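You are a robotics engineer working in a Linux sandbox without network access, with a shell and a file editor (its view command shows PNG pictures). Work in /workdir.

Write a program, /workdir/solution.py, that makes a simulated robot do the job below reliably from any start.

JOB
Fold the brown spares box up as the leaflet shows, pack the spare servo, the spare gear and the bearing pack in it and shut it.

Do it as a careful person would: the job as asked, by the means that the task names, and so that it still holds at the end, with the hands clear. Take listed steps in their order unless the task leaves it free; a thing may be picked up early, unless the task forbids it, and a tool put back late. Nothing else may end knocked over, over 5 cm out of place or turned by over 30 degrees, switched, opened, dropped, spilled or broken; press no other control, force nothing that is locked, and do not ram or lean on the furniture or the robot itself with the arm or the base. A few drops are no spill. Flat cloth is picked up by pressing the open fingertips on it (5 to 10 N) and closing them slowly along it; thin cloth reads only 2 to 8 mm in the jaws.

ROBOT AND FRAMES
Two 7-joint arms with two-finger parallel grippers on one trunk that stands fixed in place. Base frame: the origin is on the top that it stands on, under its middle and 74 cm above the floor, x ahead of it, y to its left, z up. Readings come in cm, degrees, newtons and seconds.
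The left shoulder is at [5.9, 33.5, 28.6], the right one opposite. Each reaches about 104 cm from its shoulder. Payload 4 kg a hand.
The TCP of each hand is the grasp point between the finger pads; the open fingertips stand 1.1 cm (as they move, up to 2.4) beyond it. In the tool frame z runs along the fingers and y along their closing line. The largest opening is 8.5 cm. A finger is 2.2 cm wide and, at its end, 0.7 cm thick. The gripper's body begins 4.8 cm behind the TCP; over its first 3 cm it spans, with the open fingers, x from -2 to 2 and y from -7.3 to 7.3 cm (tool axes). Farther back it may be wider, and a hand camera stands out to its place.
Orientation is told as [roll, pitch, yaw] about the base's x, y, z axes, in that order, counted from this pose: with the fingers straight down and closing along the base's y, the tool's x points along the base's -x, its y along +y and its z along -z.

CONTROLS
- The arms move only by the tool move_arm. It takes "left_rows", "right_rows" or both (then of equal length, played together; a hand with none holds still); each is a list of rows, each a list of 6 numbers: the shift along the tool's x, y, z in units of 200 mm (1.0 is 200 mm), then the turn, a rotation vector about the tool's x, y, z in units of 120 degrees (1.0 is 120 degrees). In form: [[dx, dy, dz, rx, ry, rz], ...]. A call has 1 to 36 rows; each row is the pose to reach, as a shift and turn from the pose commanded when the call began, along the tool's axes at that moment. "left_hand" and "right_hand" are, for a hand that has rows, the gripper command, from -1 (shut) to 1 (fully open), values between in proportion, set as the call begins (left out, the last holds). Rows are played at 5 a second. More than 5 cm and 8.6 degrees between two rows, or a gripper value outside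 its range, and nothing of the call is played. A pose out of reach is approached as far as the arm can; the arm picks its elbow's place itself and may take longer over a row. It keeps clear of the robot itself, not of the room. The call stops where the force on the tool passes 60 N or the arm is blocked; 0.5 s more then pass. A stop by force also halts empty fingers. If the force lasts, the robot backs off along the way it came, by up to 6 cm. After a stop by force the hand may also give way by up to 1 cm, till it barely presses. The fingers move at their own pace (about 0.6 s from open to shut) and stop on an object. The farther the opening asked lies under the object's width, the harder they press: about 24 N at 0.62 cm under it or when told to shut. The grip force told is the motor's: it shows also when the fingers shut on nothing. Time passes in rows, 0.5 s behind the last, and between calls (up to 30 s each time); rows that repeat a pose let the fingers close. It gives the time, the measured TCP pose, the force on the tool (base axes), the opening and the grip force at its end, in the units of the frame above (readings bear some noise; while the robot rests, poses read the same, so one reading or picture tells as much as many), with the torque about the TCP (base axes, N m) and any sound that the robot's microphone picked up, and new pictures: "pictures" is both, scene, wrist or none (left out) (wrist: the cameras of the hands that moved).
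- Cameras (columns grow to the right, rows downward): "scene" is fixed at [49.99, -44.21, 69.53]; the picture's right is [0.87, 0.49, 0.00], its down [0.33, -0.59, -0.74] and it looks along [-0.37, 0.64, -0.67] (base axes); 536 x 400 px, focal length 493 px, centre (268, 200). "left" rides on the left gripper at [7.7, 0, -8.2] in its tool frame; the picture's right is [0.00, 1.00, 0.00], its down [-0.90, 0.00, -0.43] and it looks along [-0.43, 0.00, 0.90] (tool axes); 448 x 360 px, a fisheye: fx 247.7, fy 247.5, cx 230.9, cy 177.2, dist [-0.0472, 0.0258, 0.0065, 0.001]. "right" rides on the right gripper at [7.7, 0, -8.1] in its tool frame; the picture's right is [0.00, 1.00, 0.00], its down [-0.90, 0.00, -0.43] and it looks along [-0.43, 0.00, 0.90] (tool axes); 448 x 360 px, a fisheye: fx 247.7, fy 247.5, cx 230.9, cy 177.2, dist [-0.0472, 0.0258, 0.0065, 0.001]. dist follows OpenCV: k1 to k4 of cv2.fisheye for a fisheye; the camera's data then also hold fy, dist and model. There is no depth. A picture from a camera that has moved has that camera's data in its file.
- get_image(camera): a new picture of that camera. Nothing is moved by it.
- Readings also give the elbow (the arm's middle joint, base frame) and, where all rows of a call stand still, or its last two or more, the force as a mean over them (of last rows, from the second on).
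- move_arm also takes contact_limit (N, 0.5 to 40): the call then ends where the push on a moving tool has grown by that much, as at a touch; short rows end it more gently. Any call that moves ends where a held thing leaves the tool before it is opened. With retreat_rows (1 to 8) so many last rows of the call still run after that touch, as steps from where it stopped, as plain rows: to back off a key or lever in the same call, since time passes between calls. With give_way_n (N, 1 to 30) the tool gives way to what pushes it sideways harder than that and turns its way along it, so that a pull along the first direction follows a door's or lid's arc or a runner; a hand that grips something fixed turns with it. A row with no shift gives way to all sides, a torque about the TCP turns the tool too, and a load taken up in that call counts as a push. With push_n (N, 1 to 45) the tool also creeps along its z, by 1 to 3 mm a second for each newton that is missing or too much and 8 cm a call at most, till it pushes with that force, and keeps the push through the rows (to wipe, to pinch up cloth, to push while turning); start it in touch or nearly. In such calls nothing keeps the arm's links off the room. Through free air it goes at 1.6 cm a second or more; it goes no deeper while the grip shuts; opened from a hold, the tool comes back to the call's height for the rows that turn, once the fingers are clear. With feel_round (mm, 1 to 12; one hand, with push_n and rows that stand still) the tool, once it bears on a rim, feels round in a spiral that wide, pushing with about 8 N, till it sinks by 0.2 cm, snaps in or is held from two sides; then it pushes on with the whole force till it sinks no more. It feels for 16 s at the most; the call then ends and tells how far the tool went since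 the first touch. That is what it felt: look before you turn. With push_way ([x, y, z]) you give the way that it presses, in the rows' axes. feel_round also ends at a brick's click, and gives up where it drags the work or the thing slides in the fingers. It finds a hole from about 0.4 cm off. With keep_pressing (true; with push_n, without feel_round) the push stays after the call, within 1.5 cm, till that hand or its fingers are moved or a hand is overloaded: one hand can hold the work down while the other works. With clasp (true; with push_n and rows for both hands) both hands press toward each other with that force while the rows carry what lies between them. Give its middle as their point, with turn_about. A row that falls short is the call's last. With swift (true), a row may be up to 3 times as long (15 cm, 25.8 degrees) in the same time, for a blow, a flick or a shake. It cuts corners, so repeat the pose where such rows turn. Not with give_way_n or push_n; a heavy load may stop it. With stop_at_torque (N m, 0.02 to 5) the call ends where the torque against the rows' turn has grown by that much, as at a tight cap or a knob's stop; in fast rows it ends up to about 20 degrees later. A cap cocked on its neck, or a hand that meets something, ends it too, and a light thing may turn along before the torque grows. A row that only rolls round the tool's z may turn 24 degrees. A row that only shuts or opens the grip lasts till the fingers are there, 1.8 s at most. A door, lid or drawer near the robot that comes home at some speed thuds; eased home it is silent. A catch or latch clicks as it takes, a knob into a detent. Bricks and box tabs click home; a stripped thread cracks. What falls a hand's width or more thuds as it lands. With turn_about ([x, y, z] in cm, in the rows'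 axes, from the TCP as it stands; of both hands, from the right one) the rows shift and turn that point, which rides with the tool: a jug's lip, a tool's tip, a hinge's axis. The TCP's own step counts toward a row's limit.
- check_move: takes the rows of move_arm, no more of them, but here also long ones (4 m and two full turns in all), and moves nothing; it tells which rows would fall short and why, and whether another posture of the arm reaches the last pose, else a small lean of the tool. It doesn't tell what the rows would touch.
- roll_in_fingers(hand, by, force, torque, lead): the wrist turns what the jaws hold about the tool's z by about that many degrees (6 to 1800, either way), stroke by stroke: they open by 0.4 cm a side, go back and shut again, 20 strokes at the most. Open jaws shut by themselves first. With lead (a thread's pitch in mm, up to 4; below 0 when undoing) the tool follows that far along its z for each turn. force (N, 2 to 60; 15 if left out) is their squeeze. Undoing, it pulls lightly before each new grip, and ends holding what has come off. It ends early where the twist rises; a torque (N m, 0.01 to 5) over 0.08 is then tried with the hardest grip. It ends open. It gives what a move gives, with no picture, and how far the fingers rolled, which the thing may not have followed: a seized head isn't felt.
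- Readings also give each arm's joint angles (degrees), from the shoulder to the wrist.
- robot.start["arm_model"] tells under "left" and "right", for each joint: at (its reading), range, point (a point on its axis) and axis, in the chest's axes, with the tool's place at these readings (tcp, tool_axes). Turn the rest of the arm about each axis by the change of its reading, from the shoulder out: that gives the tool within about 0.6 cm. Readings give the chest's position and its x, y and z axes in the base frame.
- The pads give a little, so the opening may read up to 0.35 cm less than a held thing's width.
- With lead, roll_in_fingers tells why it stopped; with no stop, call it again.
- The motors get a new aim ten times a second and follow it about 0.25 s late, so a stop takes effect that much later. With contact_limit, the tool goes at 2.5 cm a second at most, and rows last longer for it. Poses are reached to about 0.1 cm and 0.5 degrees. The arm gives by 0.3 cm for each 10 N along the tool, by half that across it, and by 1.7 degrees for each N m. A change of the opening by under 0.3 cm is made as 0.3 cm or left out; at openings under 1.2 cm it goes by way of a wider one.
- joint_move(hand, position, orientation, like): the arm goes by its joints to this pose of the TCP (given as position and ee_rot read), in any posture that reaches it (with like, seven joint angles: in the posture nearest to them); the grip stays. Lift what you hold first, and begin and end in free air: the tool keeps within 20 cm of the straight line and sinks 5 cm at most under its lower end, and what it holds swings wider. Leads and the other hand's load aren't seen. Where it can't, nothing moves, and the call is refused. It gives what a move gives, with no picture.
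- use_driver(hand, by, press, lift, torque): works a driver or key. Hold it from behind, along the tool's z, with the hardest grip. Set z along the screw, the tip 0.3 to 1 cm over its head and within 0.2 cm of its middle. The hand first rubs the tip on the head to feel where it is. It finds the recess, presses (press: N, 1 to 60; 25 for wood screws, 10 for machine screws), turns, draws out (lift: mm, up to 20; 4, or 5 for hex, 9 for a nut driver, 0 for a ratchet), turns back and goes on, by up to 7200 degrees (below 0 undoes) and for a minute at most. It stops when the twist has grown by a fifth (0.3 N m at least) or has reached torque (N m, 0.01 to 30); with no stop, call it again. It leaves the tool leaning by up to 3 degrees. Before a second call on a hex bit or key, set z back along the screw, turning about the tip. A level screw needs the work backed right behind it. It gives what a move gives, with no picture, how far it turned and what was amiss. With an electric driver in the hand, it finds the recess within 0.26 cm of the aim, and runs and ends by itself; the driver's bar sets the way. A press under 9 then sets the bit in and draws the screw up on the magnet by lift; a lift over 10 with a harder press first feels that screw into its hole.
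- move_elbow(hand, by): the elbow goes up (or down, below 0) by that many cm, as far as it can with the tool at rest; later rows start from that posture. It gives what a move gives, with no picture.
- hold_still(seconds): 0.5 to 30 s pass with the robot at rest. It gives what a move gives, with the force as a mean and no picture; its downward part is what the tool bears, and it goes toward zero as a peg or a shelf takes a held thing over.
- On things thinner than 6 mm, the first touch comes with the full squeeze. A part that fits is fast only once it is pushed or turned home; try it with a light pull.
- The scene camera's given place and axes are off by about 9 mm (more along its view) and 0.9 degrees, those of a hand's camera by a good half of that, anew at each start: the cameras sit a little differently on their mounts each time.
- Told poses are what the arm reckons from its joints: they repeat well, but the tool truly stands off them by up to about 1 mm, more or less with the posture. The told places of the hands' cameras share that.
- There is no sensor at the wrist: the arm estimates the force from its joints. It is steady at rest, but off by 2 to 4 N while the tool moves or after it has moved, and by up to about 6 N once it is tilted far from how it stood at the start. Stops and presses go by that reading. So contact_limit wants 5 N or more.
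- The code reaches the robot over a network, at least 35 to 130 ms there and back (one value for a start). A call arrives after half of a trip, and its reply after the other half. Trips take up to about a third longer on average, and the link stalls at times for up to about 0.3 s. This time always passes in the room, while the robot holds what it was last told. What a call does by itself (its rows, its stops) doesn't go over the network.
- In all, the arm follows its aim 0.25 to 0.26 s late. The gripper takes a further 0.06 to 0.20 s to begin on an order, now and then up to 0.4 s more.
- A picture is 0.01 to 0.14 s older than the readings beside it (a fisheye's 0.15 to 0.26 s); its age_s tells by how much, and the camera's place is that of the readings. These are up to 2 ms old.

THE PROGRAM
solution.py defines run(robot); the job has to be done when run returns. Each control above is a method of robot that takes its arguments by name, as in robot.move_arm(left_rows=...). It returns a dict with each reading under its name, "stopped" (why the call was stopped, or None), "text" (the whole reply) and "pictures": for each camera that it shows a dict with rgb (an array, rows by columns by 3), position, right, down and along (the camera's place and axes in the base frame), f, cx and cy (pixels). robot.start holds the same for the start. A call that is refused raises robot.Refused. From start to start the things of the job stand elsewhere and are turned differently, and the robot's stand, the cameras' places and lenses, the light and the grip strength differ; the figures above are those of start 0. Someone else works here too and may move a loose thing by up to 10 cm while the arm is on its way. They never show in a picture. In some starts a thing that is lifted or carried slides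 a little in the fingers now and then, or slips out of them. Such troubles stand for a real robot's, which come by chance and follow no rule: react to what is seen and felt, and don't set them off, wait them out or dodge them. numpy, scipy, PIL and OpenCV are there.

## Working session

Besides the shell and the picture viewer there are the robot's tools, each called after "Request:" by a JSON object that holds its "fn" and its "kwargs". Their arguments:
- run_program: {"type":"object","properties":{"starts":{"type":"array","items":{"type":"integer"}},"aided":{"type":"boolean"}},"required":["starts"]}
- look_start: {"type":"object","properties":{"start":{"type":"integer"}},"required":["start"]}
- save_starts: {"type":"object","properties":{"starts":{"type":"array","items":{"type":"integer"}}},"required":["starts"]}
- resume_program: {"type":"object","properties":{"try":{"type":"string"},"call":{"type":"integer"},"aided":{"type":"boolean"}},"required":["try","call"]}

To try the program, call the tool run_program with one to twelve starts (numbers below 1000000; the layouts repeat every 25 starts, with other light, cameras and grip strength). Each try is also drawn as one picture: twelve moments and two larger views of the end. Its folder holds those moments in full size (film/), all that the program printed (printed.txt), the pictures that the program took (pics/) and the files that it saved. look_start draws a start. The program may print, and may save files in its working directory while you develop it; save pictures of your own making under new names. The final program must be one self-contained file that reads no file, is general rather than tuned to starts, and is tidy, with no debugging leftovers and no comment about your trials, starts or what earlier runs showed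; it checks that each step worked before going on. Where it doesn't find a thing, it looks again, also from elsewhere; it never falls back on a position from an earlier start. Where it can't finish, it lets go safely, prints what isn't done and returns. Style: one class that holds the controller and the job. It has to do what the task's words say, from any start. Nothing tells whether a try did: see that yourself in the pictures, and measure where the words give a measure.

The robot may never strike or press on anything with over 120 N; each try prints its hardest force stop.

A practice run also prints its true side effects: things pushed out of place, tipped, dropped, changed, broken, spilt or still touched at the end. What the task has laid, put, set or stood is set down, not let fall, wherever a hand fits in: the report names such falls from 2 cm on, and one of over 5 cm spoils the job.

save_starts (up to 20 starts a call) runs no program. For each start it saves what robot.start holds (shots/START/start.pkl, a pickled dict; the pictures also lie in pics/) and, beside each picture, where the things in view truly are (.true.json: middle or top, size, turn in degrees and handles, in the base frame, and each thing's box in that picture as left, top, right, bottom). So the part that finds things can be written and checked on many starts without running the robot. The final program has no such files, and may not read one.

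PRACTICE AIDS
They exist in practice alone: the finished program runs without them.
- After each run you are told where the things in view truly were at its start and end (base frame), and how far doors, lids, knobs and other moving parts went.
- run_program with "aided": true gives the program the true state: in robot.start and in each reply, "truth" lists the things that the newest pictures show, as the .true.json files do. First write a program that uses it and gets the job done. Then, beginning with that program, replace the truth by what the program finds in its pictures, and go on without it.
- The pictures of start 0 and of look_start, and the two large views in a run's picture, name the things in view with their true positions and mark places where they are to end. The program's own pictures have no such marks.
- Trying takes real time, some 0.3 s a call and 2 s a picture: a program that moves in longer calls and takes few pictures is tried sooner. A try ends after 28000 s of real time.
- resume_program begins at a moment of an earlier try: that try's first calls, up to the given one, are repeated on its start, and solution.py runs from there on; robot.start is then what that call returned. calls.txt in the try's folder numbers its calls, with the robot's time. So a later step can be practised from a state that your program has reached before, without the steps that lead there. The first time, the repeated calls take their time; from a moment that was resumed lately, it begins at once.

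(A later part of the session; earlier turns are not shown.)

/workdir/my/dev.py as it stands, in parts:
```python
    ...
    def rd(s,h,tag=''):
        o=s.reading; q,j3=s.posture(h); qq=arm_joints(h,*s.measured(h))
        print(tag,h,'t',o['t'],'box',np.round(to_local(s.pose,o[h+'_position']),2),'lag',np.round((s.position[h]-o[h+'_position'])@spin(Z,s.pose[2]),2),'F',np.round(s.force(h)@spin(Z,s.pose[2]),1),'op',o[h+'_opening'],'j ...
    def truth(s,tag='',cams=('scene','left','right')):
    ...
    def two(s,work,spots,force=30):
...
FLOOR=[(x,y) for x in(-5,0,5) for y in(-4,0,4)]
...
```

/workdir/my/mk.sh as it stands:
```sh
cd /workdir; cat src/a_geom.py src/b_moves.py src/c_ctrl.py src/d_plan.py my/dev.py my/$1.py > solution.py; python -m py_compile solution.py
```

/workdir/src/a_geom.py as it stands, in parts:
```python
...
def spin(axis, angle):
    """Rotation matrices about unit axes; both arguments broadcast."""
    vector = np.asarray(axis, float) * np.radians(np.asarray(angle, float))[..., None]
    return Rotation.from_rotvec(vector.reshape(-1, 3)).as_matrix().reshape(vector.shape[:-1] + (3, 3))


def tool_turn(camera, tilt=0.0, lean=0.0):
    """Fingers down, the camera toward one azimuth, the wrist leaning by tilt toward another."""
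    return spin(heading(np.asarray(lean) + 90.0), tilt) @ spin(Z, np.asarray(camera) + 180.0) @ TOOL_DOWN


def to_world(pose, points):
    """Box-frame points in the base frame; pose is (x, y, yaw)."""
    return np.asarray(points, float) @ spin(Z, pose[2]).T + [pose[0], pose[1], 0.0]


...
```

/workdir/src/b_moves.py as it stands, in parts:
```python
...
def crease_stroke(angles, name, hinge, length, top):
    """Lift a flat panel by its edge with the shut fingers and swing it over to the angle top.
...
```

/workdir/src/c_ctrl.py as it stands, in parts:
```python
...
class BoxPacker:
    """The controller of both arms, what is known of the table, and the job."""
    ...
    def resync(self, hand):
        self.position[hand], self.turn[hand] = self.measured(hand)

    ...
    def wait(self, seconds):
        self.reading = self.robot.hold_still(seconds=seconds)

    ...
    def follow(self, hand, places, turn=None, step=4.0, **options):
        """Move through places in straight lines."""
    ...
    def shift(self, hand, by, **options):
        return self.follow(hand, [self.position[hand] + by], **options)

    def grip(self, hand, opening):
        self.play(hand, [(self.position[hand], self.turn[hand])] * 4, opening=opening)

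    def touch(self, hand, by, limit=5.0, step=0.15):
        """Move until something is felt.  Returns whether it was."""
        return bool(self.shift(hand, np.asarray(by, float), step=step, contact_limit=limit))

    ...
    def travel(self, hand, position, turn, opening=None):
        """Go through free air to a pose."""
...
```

Request:
{"fn": "resume_program", "kwargs": {"try": "runs/025_start22", "call": 207, "aided": true}}

```text
start 22: the program ran to its end; ended at 410 s after 55 calls; force stops 0; side effects: none; picture: runs/026_start22/film.png
truly, at the start (base frame, cm): brown spares box middle [25.5, -21.3, 0.2], turned 12.0 degrees; spare servo middle [25.2, -60.3, 1.0], turned 97.0 degrees; brown spares box inside top [25.4, -21.1, 0.3], turned 12.0 degrees; spare gear middle [26.5, -52.2, 1.0], turned 30.0 degrees; bearing pack middle [26.1, 18.0, 1.1], turned -119.0 degrees; brown spares box inner wall middle [28.7, -36.5, 0.2], turned to 0.0 degrees (shut 90.0, open 0.0); brown spares box right front ear middle [39.4, -28.8, 0.2], turned to -0.0 degrees (shut 90.0, open 0.0); brown spares box wall top middle [28.1, -33.8, 0.2], turned to -0.0 degrees (shut 90.0, open 0.0); brown spares box front wall middle [27.5, -31.1, 0.2], turned to -0.0 degrees (shut 90.0, open 0.0); brown spares box right back ear middle [35.2, -9.0, 0.2], turned to 0.0 degrees (shut 90.0, open 0.0); brown spares box right lid wing middle [32.1, 0.5, 0.2], turned to 0.0 degrees (shut 90.0, open 0.0); brown spares box right side middle [37.3, -18.8, 0.2], turned to 0.0 degrees (shut 90.0, open 0.0); brown spares box left front ear middle [15.8, -33.8, 0.2], turned to -0.0 degrees (shut 90.0, open 0.0); brown spares box back wall middle [23.4, -11.4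, 0.2], turned to -0.0 degrees (shut 90.0, open 0.0); brown spares box lid middle [21.4, -2.1, 0.2], turned to 0.0 degrees (shut 90.0, open 0.0)
truly, at the end (base frame, cm): brown spares box middle [26.4, -10.7, 0.2], turned 6.0 degrees; spare servo middle [25.2, -60.3, 1.0], turned 97.0 degrees; brown spares box inside top [26.4, -10.5, 0.3], turned 6.0 degrees; spare gear middle [26.5, -52.2, 1.0], turned 30.0 degrees; bearing pack middle [25.2, 27.9, 1.1], turned -83.0 degrees; brown spares box inner wall middle [27.3, -19.2, 5.7], turned to 68.3 degrees (shut 90.0, open 0.0); brown spares box wall top middle [27.6, -21.2, 4.3], turned to 32.3 degrees (shut 90.0, open 0.0); brown spares box front wall middle [27.4, -19.8, 2.1], turned to 52.2 degrees (shut 90.0, open 0.0); brown spares box right front ear middle [34.4, -17.6, 3.0], turned to 81.3 degrees (shut 90.0, open 0.0); brown spares box left front ear middle [20.0, -19.2, 3.1], turned to 81.7 degrees (shut 90.0, open 0.0); brown spares box right side middle [36.4, -9.5, 2.5], turned to 80.8 degrees (shut 90.0, open 0.0); brown spares box left side middle [16.3, -11.8, 2.5], turned to 79.2 degrees (shut 90.0, open 0.0); brown spares box right back ear middle [32.9, -2.2, 2.9], turned to 81.4 degrees (shut 90.0, open 0.0); brown spares box left back ear middle [18.1, -3.8, 3.0], turned to 80.3 degrees (shut 90.0, open 0.0); brown spares box back wall middle [25.2, -0.7, 0.2], turned to -0.0 degrees (shut 90.0, open 0.0); brown spares box lid middle [24.2, 8.8, 0.2], turned to 0.0 degrees (shut 90.0, open 0.0)
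truly, parts that move: brown spares box inner wall turns from 90 (shut) to 0 (open) degrees: 0 at the start, 0 to 122 on the way, 68.3 at the end; brown spares box right front ear turns from 90 (shut) to 0 (open) degrees: -0 at the start, -0 to 91.7 on the way, 81.3 at the end; brown spares box wall top turns from 90 (shut) to 0 (open) degrees: -0 at the start, -0 to 58.7 on the way, 32.3 at the end; brown spares box front wall turns from 90 (shut) to 0 (open) degrees: -0 at the start, -0 to 91 on the way, 52.2 at the end; brown spares box right back ear turns from 90 (shut) to 0 (open) degrees: 0 at the start, 0 to 81.7 on the way, 81.4 at the end; brown spares box right lid wing turns from 90 (shut) to 0 (open) degrees: 0 at the start, 0 to 0.4 on the way, 0.4 at the end; brown spares box right side turns from 90 (shut) to 0 (open) degrees: 0 at the start, 0 to 87.9 on the way, 80.8 at the end; brown spares box left front ear turns from 90 (shut) to 0 (open) degrees: -0 at the start, -0 to 93.5 on the way, 81.7 at the end
 TRUE [26.  -6.4  8. ] 0 {'front wall': 90.6, 'inner wall': 121.7, 'left back ear': 80.5, 'left front ear': 89.9, 'left side': 87.6, 'right back ear': 81.7, 'right front ear': 89.9, 'right side': 87.6, 'wall top': 54.9}
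 right t 371.2 box [ 0.61 -5.72  3.81] lag [0. 0. 0.] F [0.2 8.6 2.5] op 0.0 j3 -1.5 dq 1
 left t 371.2 box [0.64 4.6  2.73] lag [0. 0. 0.] F [-3.2  0.4 34.4] op 0.0 j3 -25.4 dq 42
 right t 372.6 box [ 0.65 -5.91  3.83] lag [-0.04 -0.31 -0.02] F [-0.5 16.1  0.6] op 0.0 j3 -1.3 dq 1
 right t 374.2 box [ 0.73 -5.87  3.55] lag [-0.12 -0.35 -0.64] F [-2.3 13.7 17.8] op 0.0 j3 -0.7 dq 1
 TRUE [26.1 -6.6  8. ] 0 {'inner wall': 118.8, 'wall top': 58.0}
 right t 376.4 box [ 0.77 -5.53  2.61] lag [0. 0. 0.] F [-0.9 15.  30.6] op 0.0 j3 -0.9 dq 1
 TRUE [26.1 -6.6  8. ] 0 {'inner wall': 117.5}
 TRUE [26.2 -6.8  7. ] 0 {}
 right t 379.1 box [ 0.81 -5.51  2.6 ] lag [-0.03  0.2   0.01] F [ 0.1  9.8 28.8] op 0.0 j3 -1.0 dq 1
(np.float64(3.58156353240773), np.float64(2.9815635324077294), np.float64(43.48445669109902), -7, 210, 30, 180)
 left t 396.3 box [-8.21 -7.49  7.78] lag [0. 0. 0.] F [-0.7 -1.4  1.3] op 0.0 j3 -36.9 dq 24
 TRUE [26.3 -6.9  7. ] 0 {}
 left t 397.7 box [-8.32 -7.34  7.74] lag [ 0.01 -0.04 -0.21] F [ 0.3 -1.9  4. ] op 0.0 j3 -36.8 dq 24
 TRUE [26.3 -6.9  7. ] 0 {}
 left t 399.0 box [-8.34 -7.4   7.65] lag [ 0.04  0.01 -0.37] F [-0.2 -0.6  8.4] op 0.0 j3 -36.7 dq 24
 TRUE [26.3 -6.9  7. ] 0 {}
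 left t 400.4 box [-8.36 -7.49  7.54] lag [ 0.06  0.1  -0.51] F [ 0.1 -1.2 10.4] op 0.0 j3 -36.6 dq 24
 TRUE [26.3 -6.9  7. ] 0 {}
 left t 401.7 box [-8.37 -7.51  7.49] lag [ 0.07  0.12 -0.71] F [-0.2 -0.4 14.8] op 0.0 j3 -36.5 dq 24
 TRUE [26.3 -6.9  7. ] 0 {}
 left t 403.1 box [-8.36 -7.51  7.48] lag [ 0.06  0.12 -0.95] F [-0.4  0.5 18.4] op 0.0 j3 -36.4 dq 24
 TRUE [26.3 -6.9  7. ] 0 {}
 left t 404.4 box [-8.36 -7.52  7.48] lag [ 0.06  0.13 -1.2 ] F [-0.5  2.  22.6] op 0.0 j3 -36.3 dq 24
 TRUE [26.3 -6.9  7. ] 0 {}
 TRUE [26.3 -7.   7. ] 0 {}
end TRUE [ 26.4 -10.7   6. ] 0 {'front wall': 52.2, 'inner wall': 68.3, 'left front ear': 81.7, 'left side': 79.2, 'right front ear': 81.3, 'right side': 80.8, 'wall top': 32.3}
```

```bash
cd /workdir && for r in 021 022 023 024; do echo == $r; cat runs/${r}_start22/printed.txt | cut -c1-200; done; sed -n '/^def run/,$p' runs/021_start22/solution.py;  sed -n '/^def run/,$p' runs/022_start22/solution.py; sed -n '/^def run/,$p' runs/023_start22/solution.py
```

```text
== 021
 TRUE [25.7 -5.9  7. ] 0 {'left back ear': 80.6, 'left front ear': 81.6, 'left side': 76.6, 'right back ear': 81.8, 'right side': 77.6}
plan 5.8 right [ 0.  1. -0.] [-0.21  0.   -0.98] hold [0.6 4.6 2.9] [ 0.97 -0.03 -0.24] [-0.24 -0.24 -0.94]
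hold left t 304.6 box [0.59 4.61 2.72] lag [0. 0. 0.] F [-3.6  4.7 33.3] op 0.0 j3 -25.1 dq 40
edge right t 314.0 box [  0.4  -18.92   2.42] lag [0. 0. 0.] F [ 1.3 -1.9 -0.5] op 0.0 j3 -15.2 dq 21
corr [ 0.01 -0.12 -0.05]
10 right t 315.2 box [  0.38 -18.7    4.09] lag [ 0.11  0.49 -0.04] F [  1.2 -12.4  -1. ] op 0.0 j3 -16.5 dq 19
 TRUE [25.7 -6.   7. ] 0 {'front wall': 3.9, 'inner wall': 5.5, 'wall top': 6.0}
25 right t 316.4 box [  0.38 -17.67   6.39] lag [ 0.13  0.39 -0.02] F [  2.3 -10.8   0.8] op 0.0 j3 -19.2 dq 17
 TRUE [25.7 -6.   7. ] 0 {'front wall': 9.9, 'inner wall': 14.2, 'wall top': 15.4}
45 right t 317.9 box [  0.48 -15.29   8.93] lag [ 0.03 -0.02  0.01] F [ 1.  -1.7 -0.7] op 0.0 j3 -22.2 dq 17
 TRUE [25.7 -6.   7. ] 0 {'front wall': -0.0, 'inner wall': -1.6, 'wall top': 3.2}
65 right t 319.4 box [  0.49 -12.73  10.66] lag [0.02 0.05 0.04] F [ 0.1 -2.1 -0.7] op 0.0 j3 -23.8 dq 19
 TRUE [25.7 -6.   7. ] 0 {}
80 right t 320.6 box [  0.41 -10.45  11.45] lag [ 0.1  -0.01 -0.04] F [-0.5 -1.7 -1.1] op 0.0 j3 -24.7 dq 19
 TRUE [25.7 -6.   7. ] 0 {}
90 right t 321.7 box [ 0.52 -8.92 11.58] lag [-0.01 -0.    0.02] F [ 0.2 -1.8 -0.7] op 0.0 j3 -25.0 dq 19
 TRUE [25.7 -6.   7. ] 0 {}
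(2.0, 8.45) right t 323.2 box [ 0.53 -6.94 10.86] lag [-0.02  0.02 -0.03] F [ 0.2 -1.9 -2.2] op 0.0 j3 -24.8 dq 19
 TRUE [25.7 -6.   7. ] 0 {}
(3.6, 7.1) right t 324.4 box [ 0.45 -5.33  9.46] lag [0.05 0.   0.02] F [ 0.4 -2.7 -0.2] op 0.0 j3 -24.2 dq 18
 TRUE [25.7 -6.   7. ] 0 {}
(4.7, 6.0) right t 325.7 box [ 0.52 -4.23  8.4 ] lag [-0.01  0.01 -0.02] F [ 0.2 -3.4  1.4] op 0.0 j3 -24.0 dq 18
 TRUE [25.7 -6.   7. ] 0 {}
(5.7, 5.1) right t 326.9 box [ 0.7  -3.36  7.88] lag [-0.19  0.14 -0.4 ] F [ 0.6 -8.6  9. ] op 0.0 j3 -24.7 dq 20
 TRUE [25.7 -6.   7. ] 0 {}
 TRUE [25.7 -6.   7. ] 0 {}
released TRUE [25.7 -6.   7. ] 0 {}
== 022
 TRUE [25.7 -5.9  7. ] 0 {'left back ear': 80.6, 'left front ear': 81.6, 'left side': 76.6, 'right back ear': 81.8, 'right side': 77.6}
plan 4.7 right [ 0.  1. -0.] [-0.21  0.   -0.98] hold [0.6 4.6 2.9] [ 0.97 -0.03 -0.24] [-0.24 -0.24 -0.94]
hold left t 304.5 box [0.61 4.58 2.74] lag [0. 0. 0.] F [-4.2  5.4 34.2] op 0.0 j3 -25.1 dq 40
edge right t 314.3 box [  0.31 -18.93   2.43] lag [0. 0. 0.] F [ 0.8 -2.9 -1.8] op 0.0 j3 -15.3 dq 21
corr [ 0.02 -0.13 -0.05]
60 right t 317.4 box [  0.32 -16.35   6.63] lag [ 0.18  0.45 -0.45] F [ -1.1 -12.7  11.6] op 0.0 j3 -19.8 dq 17
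 TRUE [25.7 -5.9  7. ] 0 {'inner wall': 52.9, 'wall top': 10.5}
85 right t 319.1 box [  0.33 -14.27   7.09] lag [ 0.16  0.08 -0.34] F [-2.2 -4.7 10.9] op 0.0 j3 -21.0 dq 17
 TRUE [25.7 -5.9  7. ] 0 {'inner wall': 84.7, 'wall top': 7.1}
[-12.7   2.7] right t 320.4 box [  0.44 -14.05   5.18] lag [ 0.05  0.12 -0.08] F [-0.  -4.9  3.7] op 0.0 j3 -19.4 dq 19
 TRUE [25.7 -5.9  7. ] 0 {'inner wall': 88.9, 'wall top': 9.1}
[-12.    4.3] right t 321.8 box [  0.36 -13.33   6.68] lag [0.14 0.14 0.06] F [ 0.6 -4.  -2.4] op 0.0 j3 -20.7 dq 18
 TRUE [25.7 -5.9  7. ] 0 {'front wall': 12.5, 'inner wall': 86.0}
[-11.1   5.8] right t 323.3 box [  0.41 -12.41   8.14] lag [0.08 0.06 0.05] F [-0.5 -4.7 -3. ] op 0.0 j3 -22.0 dq 17
 TRUE [25.7 -5.9  7. ] 0 {'inner wall': 89.1, 'wall top': 10.9}
[-9.5  7.1] right t 324.7 box [  0.49 -10.74   9.48] lag [ 0.    0.03 -0.03] F [ 0.2 -1.8 -3. ] op 0.0 j3 -23.2 dq 18
 TRUE [25.7 -5.9  7. ] 0 {'front wall': -0.0, 'inner wall': 46.7, 'wall top': 1.3}
[-7.4  7.5] right t 326.2 box [ 0.41 -8.69  9.88] lag [0.08 0.01 0.02] F [-0.2 -1.7 -1.1] op 0.0 j3 -23.8 dq 18
 TRUE [25.7 -5.9  7. ] 0 {}
[-6.9  8.3] right t 327.3 box [ 0.45 -8.12 10.69] lag [ 0.04 -0.01  0.01] F [ 0.3 -1.7 -1.4] op 0.0 j3 -24.3 dq 19
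 TRUE [25.7 -5.9  7. ] 0 {}
[-5.8  8.3] right t 328.3 box [ 0.42 -7.02 10.67] lag [ 0.08 -0.01  0.03] F [ 1.6 -1.3 -3. ] op 0.0 j3 -24.4 dq 19
 TRUE [25.7 -5.9  7. ] 0 {}
[-4.2  7.1] right t 329.6 box [ 0.44 -5.41  9.51] lag [ 0.05 -0.01 -0.01] F [ 1.  -1.  -1.5] op 0.0 j3 -23.9 dq 18
 TRUE [25.7 -5.9  7. ] 0 {}
[-3.1  6. ] right t 330.9 box [ 0.48 -4.38  8.39] lag [0.02 0.05 0.01] F [ 0.8 -3.9  2.5] op 0.0 j3 -23.6 dq 18
 TRUE [25.7 -5.9  7. ] 0 {}
[-2.1  5.1] right t 331.9 box [ 0.58 -3.43  7.85] lag [-0.08  0.1  -0.35] F [ 1.1 -9.9  8.3] op 0.0 j3 -24.4 dq 20
 TRUE [25.7 -5.9  7. ] 0 {}
 TRUE [25.7 -6.   7. ] 0 {}
[-13.    8.5] right t 352.2 box [  0.48 -14.09  10.88] lag [ 0.03 -0.04  0.02] F [ 0.3  0.7 -2.1] op 0.0 j3 -23.9 dq 19
 TRUE [25.7 -6.   7. ] 0 {}
== 023
 TRUE [25.7 -5.9  7. ] 0 {'left back ear': 80.6, 'left front ear': 81.6, 'left side': 76.6, 'right back ear': 81.8, 'right side': 77.6}
plan 5.6 right [-0. -1.  0.] [-0.21  0.   -0.98] hold [0.6 4.6 2.9] [ 0.97 -0.03 -0.24] [-0.24 -0.24 -0.94]
hold left t 304.4 box [0.56 4.62 2.73] lag [0. 0. 0.] F [-4.   5.3 34.5] op 0.0 j3 -25.1 dq 40
edge right t 312.7 box [  0.35 -18.92   2.44] lag [0. 0. 0.] F [ 0.1 -1.8 -1.4] op 0.0 j3 9.3 dq 13
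corr [ 0.02 -0.12 -0.02]
130 right t 318.7 box [  0.53 -12.15   5.51] lag [-0.04  0.04 -0.07] F [-0.8 -3.3  2.2] op 0.0 j3 10.9 dq 10
 TRUE [25.7 -5.9  7. ] 0 {'inner wall': 119.4, 'wall top': 8.4}
released TRUE [25.7 -5.9  7. ] 0 {'front wall': 0.9, 'inner wall': 67.6, 'wall top': 1.4}
grip right t 335.1 box [  0.48 -13.16   4.11] lag [0.01 0.07 0.02] F [-0.3 -4.5 -1.1] op 0.29 j3 -8.9 dq 10
 TRUE [25.7 -5.9  7. ] 0 {'inner wall': 86.2, 'wall top': 3.8}
30 right t 336.8 box [  0.47 -12.44   6.77] lag [0.03 0.08 0.08] F [-1.  -4.9 -4.1] op 0.29 j3 -9.6 dq 8
 TRUE [25.7 -5.9  7. ] 0 {'front wall': 29.5, 'inner wall': 58.5, 'wall top': 2.4}
60 right t 338.5 box [  0.48 -10.49   8.74] lag [0.02 0.12 0.1 ] F [ 1.3 -5.4  0.4] op 0.29 j3 -10.4 dq 8
 TRUE [25.8 -5.9  7. ] 0 {'front wall': 59.1, 'inner wall': 32.5, 'wall top': -1.1}
90 right t 340.1 box [ 0.4  -7.76  9.53] lag [0.1  0.11 0.04] F [-0.6 -5.4  2.9] op 0.29 j3 -11.0 dq 9
 TRUE [25.8 -5.9  7. ] 0 {'front wall': 89.2, 'inner wall': 3.3, 'left front ear': 89.4, 'left side': 75.7, 'right front ear': 89.4, 'right side': 76.7}
released TRUE [25.8 -5.9  7. ] 0 {'front wall': 50.0, 'inner wall': 34.5, 'left front ear': 81.7, 'right front ear': 81.3, 'wall top': 0.4}
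== 024
 TRUE [25.8 -5.9  7. ] 0 {'front wall': 50.0, 'inner wall': 34.5, 'left back ear': 80.6, 'left front ear': 81.7, 'left side': 75.7, 'right back ear': 81.7, 'right front ear': 81.3, 'right side': 76.7}
(-6.4, 8, 5.2) right t 360.7 box [ 0.44 -9.   10.01] lag [-0.02  0.   -0.04] F [ 0.8 -2.6 -1.9] op 5.16 j3 -9.9 dq 8
 TRUE [25.8 -5.9  7. ] 0 {'front wall': 87.6, 'inner wall': 46.5, 'left front ear': 88.9, 'right front ear': 88.9, 'wall top': 2.8}
(-4.8, 6.7, 5.2) right t 362.6 box [ 0.39 -7.37  8.75] lag [ 0.03 -0.03 -0.08] F [-0.3 -2.5  3.2] op 5.28 j3 -10.1 dq 8
 TRUE [25.8 -6.   7. ] 0 {'front wall': 90.1, 'inner wall': 65.3, 'left front ear': 92.3, 'right front ear': 90.2, 'wall top': 4.5}
(-3.9, 5.3, 5.2) right t 364.3 box [ 0.39 -6.32  7.48] lag [ 0.03 -0.18 -0.21] F [-2.3  1.3  4.4] op 5.45 j3 -10.2 dq 8
 TRUE [25.8 -6.   7. ] 0 {'inner wall': 77.0, 'left side': 77.0, 'wall top': 5.5}
(-3.9, 4.6, 5.2) right t 365.5 box [ 0.46 -6.24  6.81] lag [-0.04 -0.26 -0.24] F [-2.   2.1  6. ] op 5.48 j3 -9.9 dq 8
 TRUE [25.8 -6.   7. ] 0 {'inner wall': 83.9, 'left side': 77.9, 'wall top': 6.5}
(-3.9, 3.8, 4.2) right t 366.6 box [ 0.5  -6.02  6.31] lag [-0.04  0.02 -0.35] F [-1.1 -4.6  7.5] op 4.44 j3 -9.3 dq 8
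 TRUE [25.8 -6.   7. ] 0 {'front wall': 90.8, 'inner wall': 85.9, 'left side': 78.8, 'right front ear': 92.0}
(-4.8, 2.7, 3.2) right t 368.0 box [ 0.48 -6.65  5.38] lag [-0.01  0.25 -0.43] F [ 0.6 -8.5 14.3] op 3.48 j3 -8.9 dq 8
 TRUE [25.8 -6.   7. ] 0 {'front wall': 93.0, 'inner wall': 80.8, 'left front ear': 104.7, 'right front ear': 104.5}
(-5.8, 2.0, 2.2) right t 369.6 box [ 0.5  -6.79  5.12] lag [ 0.   -0.11 -0.78] F [-3.2 -2.5 21.4] op 3.48 j3 -9.1 dq 9
 TRUE [25.8 -6.   7. ] 0 {'front wall': 90.8, 'inner wall': 87.1, 'left front ear': 97.4, 'right front ear': 99.5}
(-6.8, 1.8, 1.0) right t 370.6 box [ 0.48 -7.    5.02] lag [ 0.02 -0.3  -0.88] F [-5.4  1.2 23.5] op 3.51 j3 -9.6 dq 9
 TRUE [25.8 -6.   7. ] 0 {'front wall': 88.4, 'inner wall': 90.0, 'left front ear': 94.1, 'right front ear': 96.3}
pinch right t 376.9 box [ 0.51 -7.22  4.71] lag [-0.02 -0.08 -0.57] F [-3.3 -3.1 17.9] op 3.51 j3 -9.1 dq 9
 TRUE [25.8 -6.   7. ] 0 {'front wall': 85.8, 'inner wall': 98.2, 'left front ear': 89.8, 'left side': 80.5, 'right front ear': 92.1, 'right side': 80.9, 'wall top': 4.5}
STOP right stopped in row 2 (right hand): the held thing left the tool; the commanded pose is now the measured one
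released TRUE [25.9 -6.   7. ] 0 {'front wall': 61.6, 'inner wall': 53.5, 'left front ear': 82.2, 'left side': 79.2, 'right front ear': 83.0, 'wall top': 1.7}
def run(robot):
    b=BoxPacker(robot); b.angles={'right front ear':81}; b.truth()
    h,P,u=b.do_crease('front wall',(0,-7.65),10.05,90,0,FLOOR,show=(10,25,45,65,80))
    q=P[-1]
    for dy,z in((2.0,8.45),(3.6,7.1),(4.7,6.0),(5.7,5.1)):
        b.follow(h,[q-u*dy+Z*(z+2.38-q[2])],step=0.7); b.rd(h,(dy,z)); b.truth(cams=('scene',h))
    b.wait(15); b.truth(cams=('scene',h))
    b.follow(h,[q-u*3.6+Z*(9.5-q[2]),q,q+u*5],step=0.7); b.truth('released',cams=('scene',h))
def run(robot):
    b=BoxPacker(robot); b.angles={'right front ear':81}; b.truth()
    h,P,u=b.do_crease('wall top',(0,-12.46),5.24,85,0,FLOOR,show=(60,))
    o=P[1]-u*(17.7+0.8)
    def go(pts):
        b.follow(h,[o-u*y+Z*z for y,z in pts],step=0.7); b.rd(h,np.round(pts[-1],1)); b.truth(cams=('scene',h))
    go([(-12.7,2.7)])
    arc=lambda t:(-7.45-4.8*np.cos(np.radians(t)),2.7+4.8*np.sin(np.radians(t)))
    for t in (20,40,65,90): go([arc(t-10),arc(t)])
    for p in ((-6.9,8.3),(-5.8,8.3),(-4.2,7.1),(-3.1,6.0),(-2.1,5.1)): go([p])
    b.wait(15); b.truth(cams=('scene',h))
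    go([(-4.2,7.5),(-7.8,8.5),(-13,8.5)])
def run(robot):
    b=BoxPacker(robot); b.angles={'right front ear':81}; b.truth()
    h,P,u=b.do_crease('inner wall',(0,-13.09),4.61,130,0,FLOOR,show=())
    b.wait(3); b.follow(h,P[:11:-1]); b.shift(h,1.5*u); b.shift(h,5*Z); b.truth('released',cams=('scene',h))
    R=spin(Z,b.pose[2])@tool_turn(0,12,0)
    W=lambda y,z:to_world(b.pose,[0,y,z])-R[:,2]*2.38
    b.travel(h,W(-13.09,7),R,opening=7); b.follow(h,[W(-13.09,1.8)]); b.grip(h,0); b.rd(h,'grip'); b.truth(cams=('scene',h))
    arc=lambda t:W(-7.65-5.44*np.cos(np.radians(t)),1.8+5.44*np.sin(np.radians(t)))
    for t in (30,60,90):
        b.follow(h,[arc(a) for a in range(t-24,t+1,6)]); b.rd(h,t); b.truth(cams=('scene',h))
    b.wait(5)
    b.follow(h,[arc(a) for a in range(84,53,-6)]); b.grip(h,4); b.shift(h,5*Z); b.truth('released',cams=('scene',h))
```

```bash
cd /workdir && cat > my/e16.py <<'E'
def run(robot):
    b=BoxPacker(robot); b.angles={'right front ear':81}; b.truth()
    L=5.24
    h,P,R=b.two(crease_stroke(b.angles,'wall top',(0,-12.46),L,100),FLOOR,35)
    u=spin(Z,b.pose[2])@-Y
    b.travel(h,P[0],R,opening=0); b.follow(h,[P[1]+0.5*Z]); b.touch(h,-1.2*Z); z=b.position[h][2]
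    b.touch(h,-1.6*u,step=0.1); b.rd(h,'edge')
    p0=b.position[h].copy(); p0[2]=z
    def at(t):
        r=L-np.interp(t,[0,55,85],[0.3,0.3,0.9]); a=np.radians(t)
        return p0+u*(r*np.cos(a)+0.15*np.sin(a)-L)+Z*(r*np.sin(a)+0.15*(1-np.cos(a)))
    b.follow(h,[at(0)]); b.rd(h,0); last=0
    for t in(10,20,30,40,50,60,80,100,120):
        b.follow(h,[at(a) for a in np.arange(last+2.5,t+1,2.5)]); last=t; b.rd(h,t); b.truth(cams=('scene',h))
    b.wait(3); b.follow(h,[at(a) for a in range(115,44,-5)]); b.shift(h,1.5*u); b.shift(h,5*Z); b.truth('released',cams=('scene',h))
E
sh my/mk.sh e16
```

```text
(no output)
```

Request:
{"fn": "resume_program", "kwargs": {"try": "runs/020_start22", "call": 136, "aided": true}}

```text
start 22: the program ran to its end; ended at 338 s after 46 calls; force stops 0; side effects: spares box is still touched; picture: runs/027_start22/film.png
truly, at the start (base frame, cm): brown spares box middle [25.5, -21.3, 0.2], turned 12.0 degrees; spare servo middle [25.2, -60.3, 1.0], turned 97.0 degrees; brown spares box inside top [25.4, -21.1, 0.3], turned 12.0 degrees; spare gear middle [26.5, -52.2, 1.0], turned 30.0 degrees; bearing pack middle [26.1, 18.0, 1.1], turned -119.0 degrees; brown spares box inner wall middle [28.7, -36.5, 0.2], turned to 0.0 degrees (shut 90.0, open 0.0); brown spares box right front ear middle [39.4, -28.8, 0.2], turned to -0.0 degrees (shut 90.0, open 0.0); brown spares box wall top middle [28.1, -33.8, 0.2], turned to -0.0 degrees (shut 90.0, open 0.0); brown spares box front wall middle [27.5, -31.1, 0.2], turned to -0.0 degrees (shut 90.0, open 0.0); brown spares box right back ear middle [35.2, -9.0, 0.2], turned to 0.0 degrees (shut 90.0, open 0.0); brown spares box right lid wing middle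 [32.1, 0.5, 0.2], turned to 0.0 degrees (shut 90.0, open 0.0); brown spares box right side middle [37.3, -18.8, 0.2], turned to 0.0 degrees (shut 90.0, open 0.0); brown spares box left front ear middle [15.8, -33.8, 0.2], turned to -0.0 degrees (shut 90.0, open 0.0); brown spares box back wall middle [23.4, -11.4, 0.2], turned to -0.0 degrees (shut 90.0, open 0.0); brown spares box lid middle [21.4, -2.1, 0.2], turned to 0.0 degrees (shut 90.0, open 0.0)
truly, at the end (base frame, cm): brown spares box middle [25.7, -6.0, 0.1], turned 7.0 degrees; spare servo middle [25.2, -60.3, 1.0], turned 97.0 degrees; brown spares box inside top [25.7, -5.8, 0.3], turned 7.0 degrees; spare gear middle [26.5, -52.2, 1.0], turned 30.0 degrees; bearing pack middle [25.2, 27.9, 1.1], turned -83.0 degrees; brown spares box back wall middle [24.5, 4.0, 0.1], turned to 0.2 degrees (shut 90.0, open 0.0); brown spares box right back ear middle [32.3, 2.6, 3.1], turned to 81.7 degrees (shut 90.0, open 0.0); brown spares box left back ear middle [17.2, 0.8, 3.1], turned to 80.6 degrees (shut 90.0, open 0.0); brown spares box inner wall middle [27.4, -19.6, 3.0], turned to 5.9 degrees (shut 90.0, open 0.0); brown spares box right side middle [35.8, -4.7, 2.5], turned to 77.6 degrees (shut 90.0, open 0.0); brown spares box left side middle [15.6, -7.2, 2.5], turned to 76.6 degrees (shut 90.0, open 0.0); brown spares box wall top middle [27.3, -18.5, 0.6], turned to 59.2 degrees (shut 90.0, open 0.0); brown spares box front wall middle [27.0, -16.0, 0.2], turned to 1.1 degrees (shut 90.0, open 0.0); brown spares box right front ear middle [34.0, -12.8, 3.1], turned to 81.2 degrees (shut 90.0, open 0.0); brown spares box left front ear middle [19.3, -14.6, 3.2], turned to 81.6 degrees (shut 90.0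, open 0.0); brown spares box lid middle [23.3, 13.5, 0.2], turned to -0.1 degrees (shut 90.0, open 0.0)
truly, parts that move: brown spares box inner wall turns from 90 (shut) to 0 (open) degrees: 0 at the start, 0 to 17 on the way, 5.9 at the end; brown spares box right front ear turns from 90 (shut) to 0 (open) degrees: -0 at the start, -0 to 81.2 on the way, 81.2 at the end; brown spares box wall top turns from 90 (shut) to 0 (open) degrees: -0 at the start, -0.3 to 105.8 on the way, 59.2 at the end; brown spares box front wall turns from 90 (shut) to 0 (open) degrees: -0 at the start, -0.3 to 5.8 on the way, 1.1 at the end; brown spares box right back ear turns from 90 (shut) to 0 (open) degrees: 0 at the start, 0 to 81.8 on the way, 81.7 at the end; brown spares box right lid wing turns from 90 (shut) to 0 (open) degrees: 0 at the start, 0 to 0.5 on the way, 0.5 at the end; brown spares box right side turns from 90 (shut) to 0 (open) degrees: 0 at the start, 0 to 77.6 on the way, 77.6 at the end; brown spares box left front ear turns from 90 (shut) to 0 (open) degrees: -0 at the start, -0 to 81.6 on the way, 81.6 at the end
 TRUE [25.7 -5.9  7. ] 0 {'left back ear': 80.6, 'left front ear': 81.6, 'left side': 76.6, 'right back ear': 81.8, 'right side': 77.6}
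plan 5.6 right [-0. -1.  0.] [-0.21  0.   -0.98] hold [0.6 4.6 2.9] [ 0.97 -0.03 -0.24] [-0.24 -0.24 -0.94]
hold left t 304.4 box [0.59 4.6  2.73] lag [0. 0. 0.] F [-3.7  6.5 35.8] op 0.0 j3 -24.8 dq 39
edge right t 312.6 box [  0.45 -18.94   2.44] lag [0. 0. 0.] F [ 0.3 -3.2 -0.7] op 0.0 j3 9.4 dq 13
0 right t 313.4 box [  0.45 -18.92   2.41] lag [-0.    0.28  0.01] F [ -0.7 -10.3   0.2] op 0.0 j3 9.8 dq 13
10 right t 314.7 box [  0.46 -18.89   3.16] lag [-0.02  0.3   0.12] F [  0.5 -10.   -0.1] op 0.0 j3 10.7 dq 13
 TRUE [25.7 -6.   7. ] 0 {'front wall': 2.8, 'inner wall': 1.4, 'wall top': 1.7}
20 right t 316.2 box [  0.46 -18.63   4.06] lag [-0.01  0.34  0.06] F [  0.1 -12.2  -1.5] op 0.0 j3 11.6 dq 13
 TRUE [25.7 -6.   7. ] 0 {'front wall': 4.7, 'inner wall': 4.6, 'wall top': 5.0}
30 right t 317.6 box [  0.46 -18.38   4.91] lag [-0.01  0.43  0.  ] F [  0.6 -13.4  -0.1] op 0.0 j3 12.3 dq 12
 TRUE [25.7 -6.   7. ] 0 {'front wall': 5.8, 'inner wall': 8.5, 'wall top': 9.1}
40 right t 319.1 box [  0.46 -17.98   5.69] lag [-0.    0.5  -0.06] F [  0.4 -14.3   2.5] op 0.0 j3 12.8 dq 12
 TRUE [25.7 -6.   7. ] 0 {'inner wall': 13.8, 'wall top': 14.3}
50 right t 320.6 box [  0.49 -17.13   6.35] lag [-0.03  0.24 -0.09] F [-0.4 -9.4  2.8] op 0.0 j3 12.9 dq 11
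 TRUE [25.7 -6.   7. ] 0 {'front wall': 1.0, 'inner wall': 15.5, 'wall top': 32.6}
60 right t 322.1 box [  0.48 -16.39   6.85] lag [-0.02  0.24 -0.16] F [-0.1 -9.8  4.9] op 0.0 j3 13.0 dq 11
 TRUE [25.7 -6.   7. ] 0 {'front wall': -0.1, 'wall top': 44.2}
80 right t 324.3 box [  0.49 -14.74   7.52] lag [-0.03  0.22 -0.6 ] F [-1.8 -9.6 16.9] op 0.0 j3 12.7 dq 10
 TRUE [25.7 -6.   7. ] 0 {'inner wall': 16.6, 'wall top': 63.3}
100 right t 326.6 box [  0.49 -12.93   7.61] lag [-0.03 -0.06 -0.74] F [-1.4 -0.7 20.5] op 0.0 j3 12.0 dq 9
 TRUE [25.7 -6.   7. ] 0 {'wall top': 83.2}
120 right t 328.9 box [  0.52 -11.61   6.49] lag [-0.06  0.05 -0.09] F [ 1.9 -3.5  1.4] op 0.0 j3 11.4 dq 9
 TRUE [25.7 -6.   7. ] 0 {'inner wall': 14.3, 'wall top': 105.7}
released TRUE [25.7 -6.   7. ] 0 {'front wall': 1.1, 'inner wall': 5.9, 'wall top': 59.2}
```

```bash
cd /workdir && tail -2 runs/027_start22/calls.txt; cat > my/e17.py <<'E'
def run(robot):
    b=BoxPacker(robot); b.truth(); h='right'
    R=spin(Z,b.pose[2])@tool_turn(0,12,0)
    W=lambda y,z:to_world(b.pose,[0,y,z])-R[:,2]*2.38
    b.travel(h,W(-12.5,7.5),R,opening=7); b.follow(h,[W(-12.5,2.4)]); b.grip(h,0); b.rd(h,'grip'); b.truth(cams=('scene',h))
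    arc=lambda t:W(-7.65-4.83*np.cos(np.radians(t)),2.4+4.83*np.sin(np.radians(t)))
    for t in (30,60,90):
        b.follow(h,[arc(a) for a in range(t-24,t+1,6)]); b.rd(h,t); b.truth(cams=('scene',h))
    b.follow(h,[arc(a) for a in range(84,53,-6)]); b.grip(h,4); b.resync(h); b.shift(h,5*Z); b.truth('released',cams=('scene',h))
    R=spin(Z,b.pose[2])@tool_turn(-90,12,0)
    b.travel(h,W(-15,11),R,opening=0)
    b.follow(h,[W(-14.5,6.5),W(-10.5,7.6),W(-6.7,8.1),W(-5.0,6.9)],step=1); b.rd(h);b.truth(cams=('scene',h))
    for y,z in((-3.6,5.7),(-3.0,4.8),(-2.8,4.0),(-3.1,3.1),(-3.7,2.3),(-4.5,1.7),(-5.2,1.3),(-5.8,1.2),(-6.3,1.2),(-6.7,1.2)):
        b.follow(h,[W(y,z)],step=0.4); b.rd(h,(y,z)); b.truth(cams=('scene',h))
    b.wait(3); b.follow(h,[W(-4,1.5),W(-2.5,4),W(-2.5,10)],step=1); b.truth('released')
E
sh my/mk.sh e17
```

```text
181 337.8 s get_image
182 337.9 s get_image
```

Request:
{"fn": "resume_program", "kwargs": {"try": "runs/027_start22", "call": 182, "aided": true}}

```text
start 22: the program ran to its end; ended at 383 s after 61 calls; force stops 0; side effects: spares box is still touched; picture: runs/028_start22/film.png
truly, at the start (base frame, cm): brown spares box middle [25.5, -21.3, 0.2], turned 12.0 degrees; spare servo middle [25.2, -60.3, 1.0], turned 97.0 degrees; brown spares box inside top [25.4, -21.1, 0.3], turned 12.0 degrees; spare gear middle [26.5, -52.2, 1.0], turned 30.0 degrees; bearing pack middle [26.1, 18.0, 1.1], turned -119.0 degrees; brown spares box inner wall middle [28.7, -36.5, 0.2], turned to 0.0 degrees (shut 90.0, open 0.0); brown spares box right front ear middle [39.4, -28.8, 0.2], turned to -0.0 degrees (shut 90.0, open 0.0); brown spares box wall top middle [28.1, -33.8, 0.2], turned to -0.0 degrees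 (shut 90.0, open 0.0); brown spares box front wall middle [27.5, -31.1, 0.2], turned to -0.0 degrees (shut 90.0, open 0.0); brown spares box right back ear middle [35.2, -9.0, 0.2], turned to 0.0 degrees (shut 90.0, open 0.0); brown spares box right lid wing middle [32.1, 0.5, 0.2], turned to 0.0 degrees (shut 90.0, open 0.0); brown spares box right side middle [37.3, -18.8, 0.2], turned to 0.0 degrees (shut 90.0, open 0.0); brown spares box left front ear middle [15.8, -33.8, 0.2], turned to -0.0 degrees (shut 90.0, open 0.0); brown spares box back wall middle [23.4, -11.4, 0.2], turned to -0.0 degrees (shut 90.0, open 0.0); brown spares box lid middle [21.4, -2.1, 0.2], turned to 0.0 degrees (shut 90.0, open 0.0)
truly, at the end (base frame, cm): brown spares box middle [26.4, -7.3, 0.1], turned 9.0 degrees; spare servo middle [25.2, -60.3, 1.0], turned 97.0 degrees; brown spares box inside top [26.3, -7.1, 0.3], turned 9.0 degrees; spare gear middle [26.5, -52.2, 1.0], turned 30.0 degrees; bearing pack middle [25.2, 27.9, 1.1], turned -83.0 degrees; brown spares box back wall middle [24.9, 2.7, 0.2], turned to 0.5 degrees (shut 90.0, open 0.0); brown spares box right back ear middle [32.5, 1.5, 2.9], turned to 81.6 degrees (shut 90.0, open 0.0); brown spares box left back ear middle [17.8, -0.7, 3.0], turned to 80.5 degrees (shut 90.0, open 0.0); brown spares box inner wall middle [27.7, -15.8, 6.1], turned to 36.7 degrees (shut 90.0, open 0.0); brown spares box right side middle [36.3, -5.8, 2.5], turned to 80.7 degrees (shut 90.0, open 0.0); brown spares box wall top middle [27.9, -17.7, 4.3], turned to 51.8 degrees (shut 90.0, open 0.0); brown spares box left side middle [16.4, -8.8, 2.5], turned to 79.2 degrees (shut 90.0, open 0.0); brown spares box front wall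 middle [27.7, -16.3, 2.0], turned to 51.5 degrees (shut 90.0, open 0.0); brown spares box right front ear middle [34.6, -13.9, 3.0], turned to 81.3 degrees (shut 90.0, open 0.0); brown spares box left front ear middle [20.3, -16.0, 3.1], turned to 81.7 degrees (shut 90.0, open 0.0); brown spares box lid middle [23.5, 12.2, 0.2], turned to -0.6 degrees (shut 90.0, open 0.0)
truly, parts that move: brown spares box inner wall turns from 90 (shut) to 0 (open) degrees: 0 at the start, -2.9 to 66.4 on the way, 36.7 at the end; brown spares box right front ear turns from 90 (shut) to 0 (open) degrees: -0 at the start, -0 to 110.4 on the way, 81.3 at the end; brown spares box wall top turns from 90 (shut) to 0 (open) degrees: -0 at the start, -0.3 to 105.8 on the way, 51.8 at the end; brown spares box front wall turns from 90 (shut) to 0 (open) degrees: -0 at the start, -0.3 to 92.6 on the way, 51.5 at the end; brown spares box right back ear turns from 90 (shut) to 0 (open) degrees: 0 at the start, 0 to 81.8 on the way, 81.6 at the end; brown spares box right lid wing turns from 90 (shut) to 0 (open) degrees: 0 at the start, 0 to 0.5 on the way, 0.4 at the end; brown spares box right side turns from 90 (shut) to 0 (open) degrees: 0 at the start, 0 to 90 on the way, 80.7 at the end; brown spares box left front ear turns from 90 (shut) to 0 (open) degrees: -0 at the start, -0 to 112.3 on the way, 81.7 at the end
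2.6, 'inner wall': 3.4, 'left front ear': 81.7, 'right front ear': 81.3, 'wall top': 32.1}
 right t 363.4 box [ 0.51 -5.04  9.27] lag [-0.01  0.04 -0.04] F [ 0.2 -3.4  0.8] op 0.0 j3 1.3 dq 1
 TRUE [25.8 -6.   7. ] 0 {'front wall': 87.4, 'inner wall': 8.7, 'left front ear': 102.3, 'left side': 78.5, 'right front ear': 101.1, 'right side': 79.3, 'wall top': 60.7}
(-3.6, 5.7) right t 365.0 box [ 0.47 -3.82  8.27] lag [ 0.03  0.22 -0.24] F [ 0.2 -5.7  6.6] op 0.0 j3 1.1 dq 1
 TRUE [25.8 -6.   7. ] 0 {'front wall': 92.5, 'inner wall': 16.3, 'left front ear': 111.6, 'left side': 82.6, 'right front ear': 110.0, 'right side': 82.9, 'wall top': 63.3}
(-3.0, 4.8) right t 366.3 box [ 0.54 -3.26  7.66] lag [-0.04  0.26 -0.53] F [ 0.5 -8.5 13.2] op 0.0 j3 1.1 dq 1
 TRUE [25.8 -6.   7. ] 0 {'inner wall': 25.8, 'left side': 84.6, 'right side': 84.7}
(-2.8, 4.0) right t 367.6 box [ 0.56 -3.2   7.4 ] lag [-0.07  0.4  -1.07] F [ -1.3 -12.5  28.5] op 0.0 j3 0.2 dq 0
 TRUE [25.8 -6.   7. ] 0 {'left side': 86.4, 'right side': 86.3, 'wall top': 67.5}
(-3.1, 3.1) right t 368.8 box [ 0.55 -3.22  7.17] lag [-0.06  0.12 -1.74] F [-4.1 -7.6 45. ] op 0.0 j3 0.2 dq 0
 TRUE [25.8 -6.   7. ] 0 {'inner wall': 32.8, 'left side': 87.6, 'right side': 87.3, 'wall top': 64.6}
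(-3.7, 2.3) right t 370.1 box [ 0.5 -3.6  4.7] lag [-0.   -0.1  -0.07] F [-0.  -0.2  1.9] op 0.0 j3 -0.9 dq 1
 TRUE [25.8 -6.   7. ] 0 {'front wall': 88.0, 'inner wall': 45.0, 'left front ear': 89.5, 'left side': 89.7, 'right front ear': 89.5, 'right side': 89.7, 'wall top': 94.6}
(-4.5, 1.7) right t 371.3 box [ 0.49 -4.31  4.15] lag [ 0.01 -0.19 -0.12] F [-0.6  3.2  1.4] op 0.0 j3 -1.2 dq 1
 TRUE [25.8 -6.   7. ] 0 {'inner wall': 57.0, 'wall top': 96.5}
(-5.2, 1.3) right t 372.6 box [ 0.54 -4.66  3.98] lag [-0.04 -0.54 -0.35] F [-2.5  9.9  6.8] op 0.0 j3 -1.5 dq 2
 TRUE [25.8 -6.1  7. ] 0 {'inner wall': 61.9}
(-5.8, 1.2) right t 373.7 box [ 0.64 -4.95  4.01] lag [-0.15 -0.85 -0.48] F [-1.6 15.3 10.8] op 0.0 j3 -1.7 dq 2
 TRUE [25.9 -6.4  7. ] 0 {}
(-6.3, 1.2) right t 374.9 box [ 0.78 -5.15  4.04] lag [-0.28 -1.15 -0.51] F [-0.3 24.2  8. ] op 0.0 j3 -2.0 dq 2
 TRUE [26.1 -6.8  8. ] 0 {}
(-6.7, 1.2) right t 376.2 box [ 0.77 -5.31  4.14] lag [-0.27 -1.4  -0.61] F [-3.4 30.4 10.9] op 0.0 j3 -2.3 dq 2
 TRUE [26.3 -7.3  8. ] 0 {'inner wall': 63.9}
released TRUE [26.4 -7.3  9. ] 0 {'front wall': 51.5, 'inner wall': 36.7, 'left front ear': 81.7, 'left side': 79.2, 'right front ear': 81.3, 'right side': 80.7, 'wall top': 51.8}
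```

```bash
cd /workdir && grep -n "371.3\|370.1" runs/028_start22/calls.txt; head -14 runs/028_start22/printed.txt | cut -c1-200; cat > my/e18.py <<'E'
def run(robot):
    b=BoxPacker(robot); b.truth(); h='right'
    R=spin(Z,b.pose[2])@tool_turn(-90,12,0)
    W=lambda y,z:to_world(b.pose,[0,y,z])-R[:,2]*2.38
    for y,z in((-3.5,1.3),(-3.4,0.7),(-4.2,0.6),(-4.7,0.8),(-5.2,1.0),(-5.7,1.2),(-6.1,1.3),(-6.5,1.3),(-6.7,1.0),(-6.7,0.6)):
        b.follow(h,[W(y,z)],R,step=0.2); b.rd(h,(y,z)); b.truth(cams=('scene',h))
    b.wait(3); b.follow(h,[W(-4,1.5),W(-2.5,4),W(-2.5,10)],step=1); b.truth('released')
E
sh my/mk.sh e18
```

```text
221:221 370.1 s move_arm
222:222 370.1 s get_image
224:224 371.3 s move_arm
 TRUE [25.7 -6.   7. ] 0 {'front wall': 1.1, 'inner wall': 5.9, 'left back ear': 80.6, 'left front ear': 81.6, 'left side': 76.6, 'right back ear': 81.7, 'right front ear': 81.2, 'right side': 77.6, '
grip right t 345.4 box [  0.52 -12.55   4.76] lag [-0.03  0.05 -0.03] F [ 1.7 -3.4  0.6] op 0.29 j3 -8.4 dq 8
 TRUE [25.7 -6.   7. ] 0 {'inner wall': 7.1, 'wall top': 81.3}
30 right t 347.0 box [  0.51 -11.85   7.03] lag [-0.01  0.02  0.11] F [ 0.7 -4.  -5.1] op 0.29 j3 -9.0 dq 7
 TRUE [25.7 -6.   7. ] 0 {'front wall': 30.6, 'inner wall': 3.5, 'wall top': 56.5}
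60 right t 348.7 box [  0.51 -10.01   8.76] lag [-0.02 -0.06  0.15] F [ 2.6 -4.  -4.9] op 0.29 j3 -9.6 dq 8
 TRUE [25.7 -6.   7. ] 0 {'front wall': 60.4, 'inner wall': -0.6, 'wall top': 30.8}
90 right t 350.4 box [ 0.51 -7.66  9.39] lag [-0.02  0.01  0.17] F [ 2.3 -6.4 -1.9] op 0.29 j3 -10.0 dq 8
 TRUE [25.7 -6.   7. ] 0 {'front wall': 89.2, 'inner wall': -2.9, 'left front ear': 89.4, 'right front ear': 89.4, 'right side': 76.7, 'wall top': 4.6}
released TRUE [25.7 -6.   7. ] 0 {'front wall': 42.6, 'inner wall': 3.4, 'left front ear': 81.7, 'right front ear': 81.3, 'wall top': 32.1}
 right t 363.4 box [ 0.51 -5.04  9.27] lag [-0.01  0.04 -0.04] F [ 0.2 -3.4  0.8] op 0.0 j3 1.3 dq 1
 TRUE [25.8 -6.   7. ] 0 {'front wall': 87.4, 'inner wall': 8.7, 'left front ear': 102.3, 'left side': 78.5, 'right front ear': 101.1, 'right side': 79.3, 'wall top': 60.7}
(-3.6, 5.7) right t 365.0 box [ 0.47 -3.82  8.27] lag [ 0.03  0.22 -0.24] F [ 0.2 -5.7  6.6] op 0.0 j3 1.1 dq 1
 TRUE [25.8 -6.   7. ] 0 {'front wall': 92.5, 'inner wall': 16.3, 'left front ear': 111.6, 'left side': 82.6, 'right front ear': 110.0, 'right side': 82.9, 'wall top': 63.3}
```

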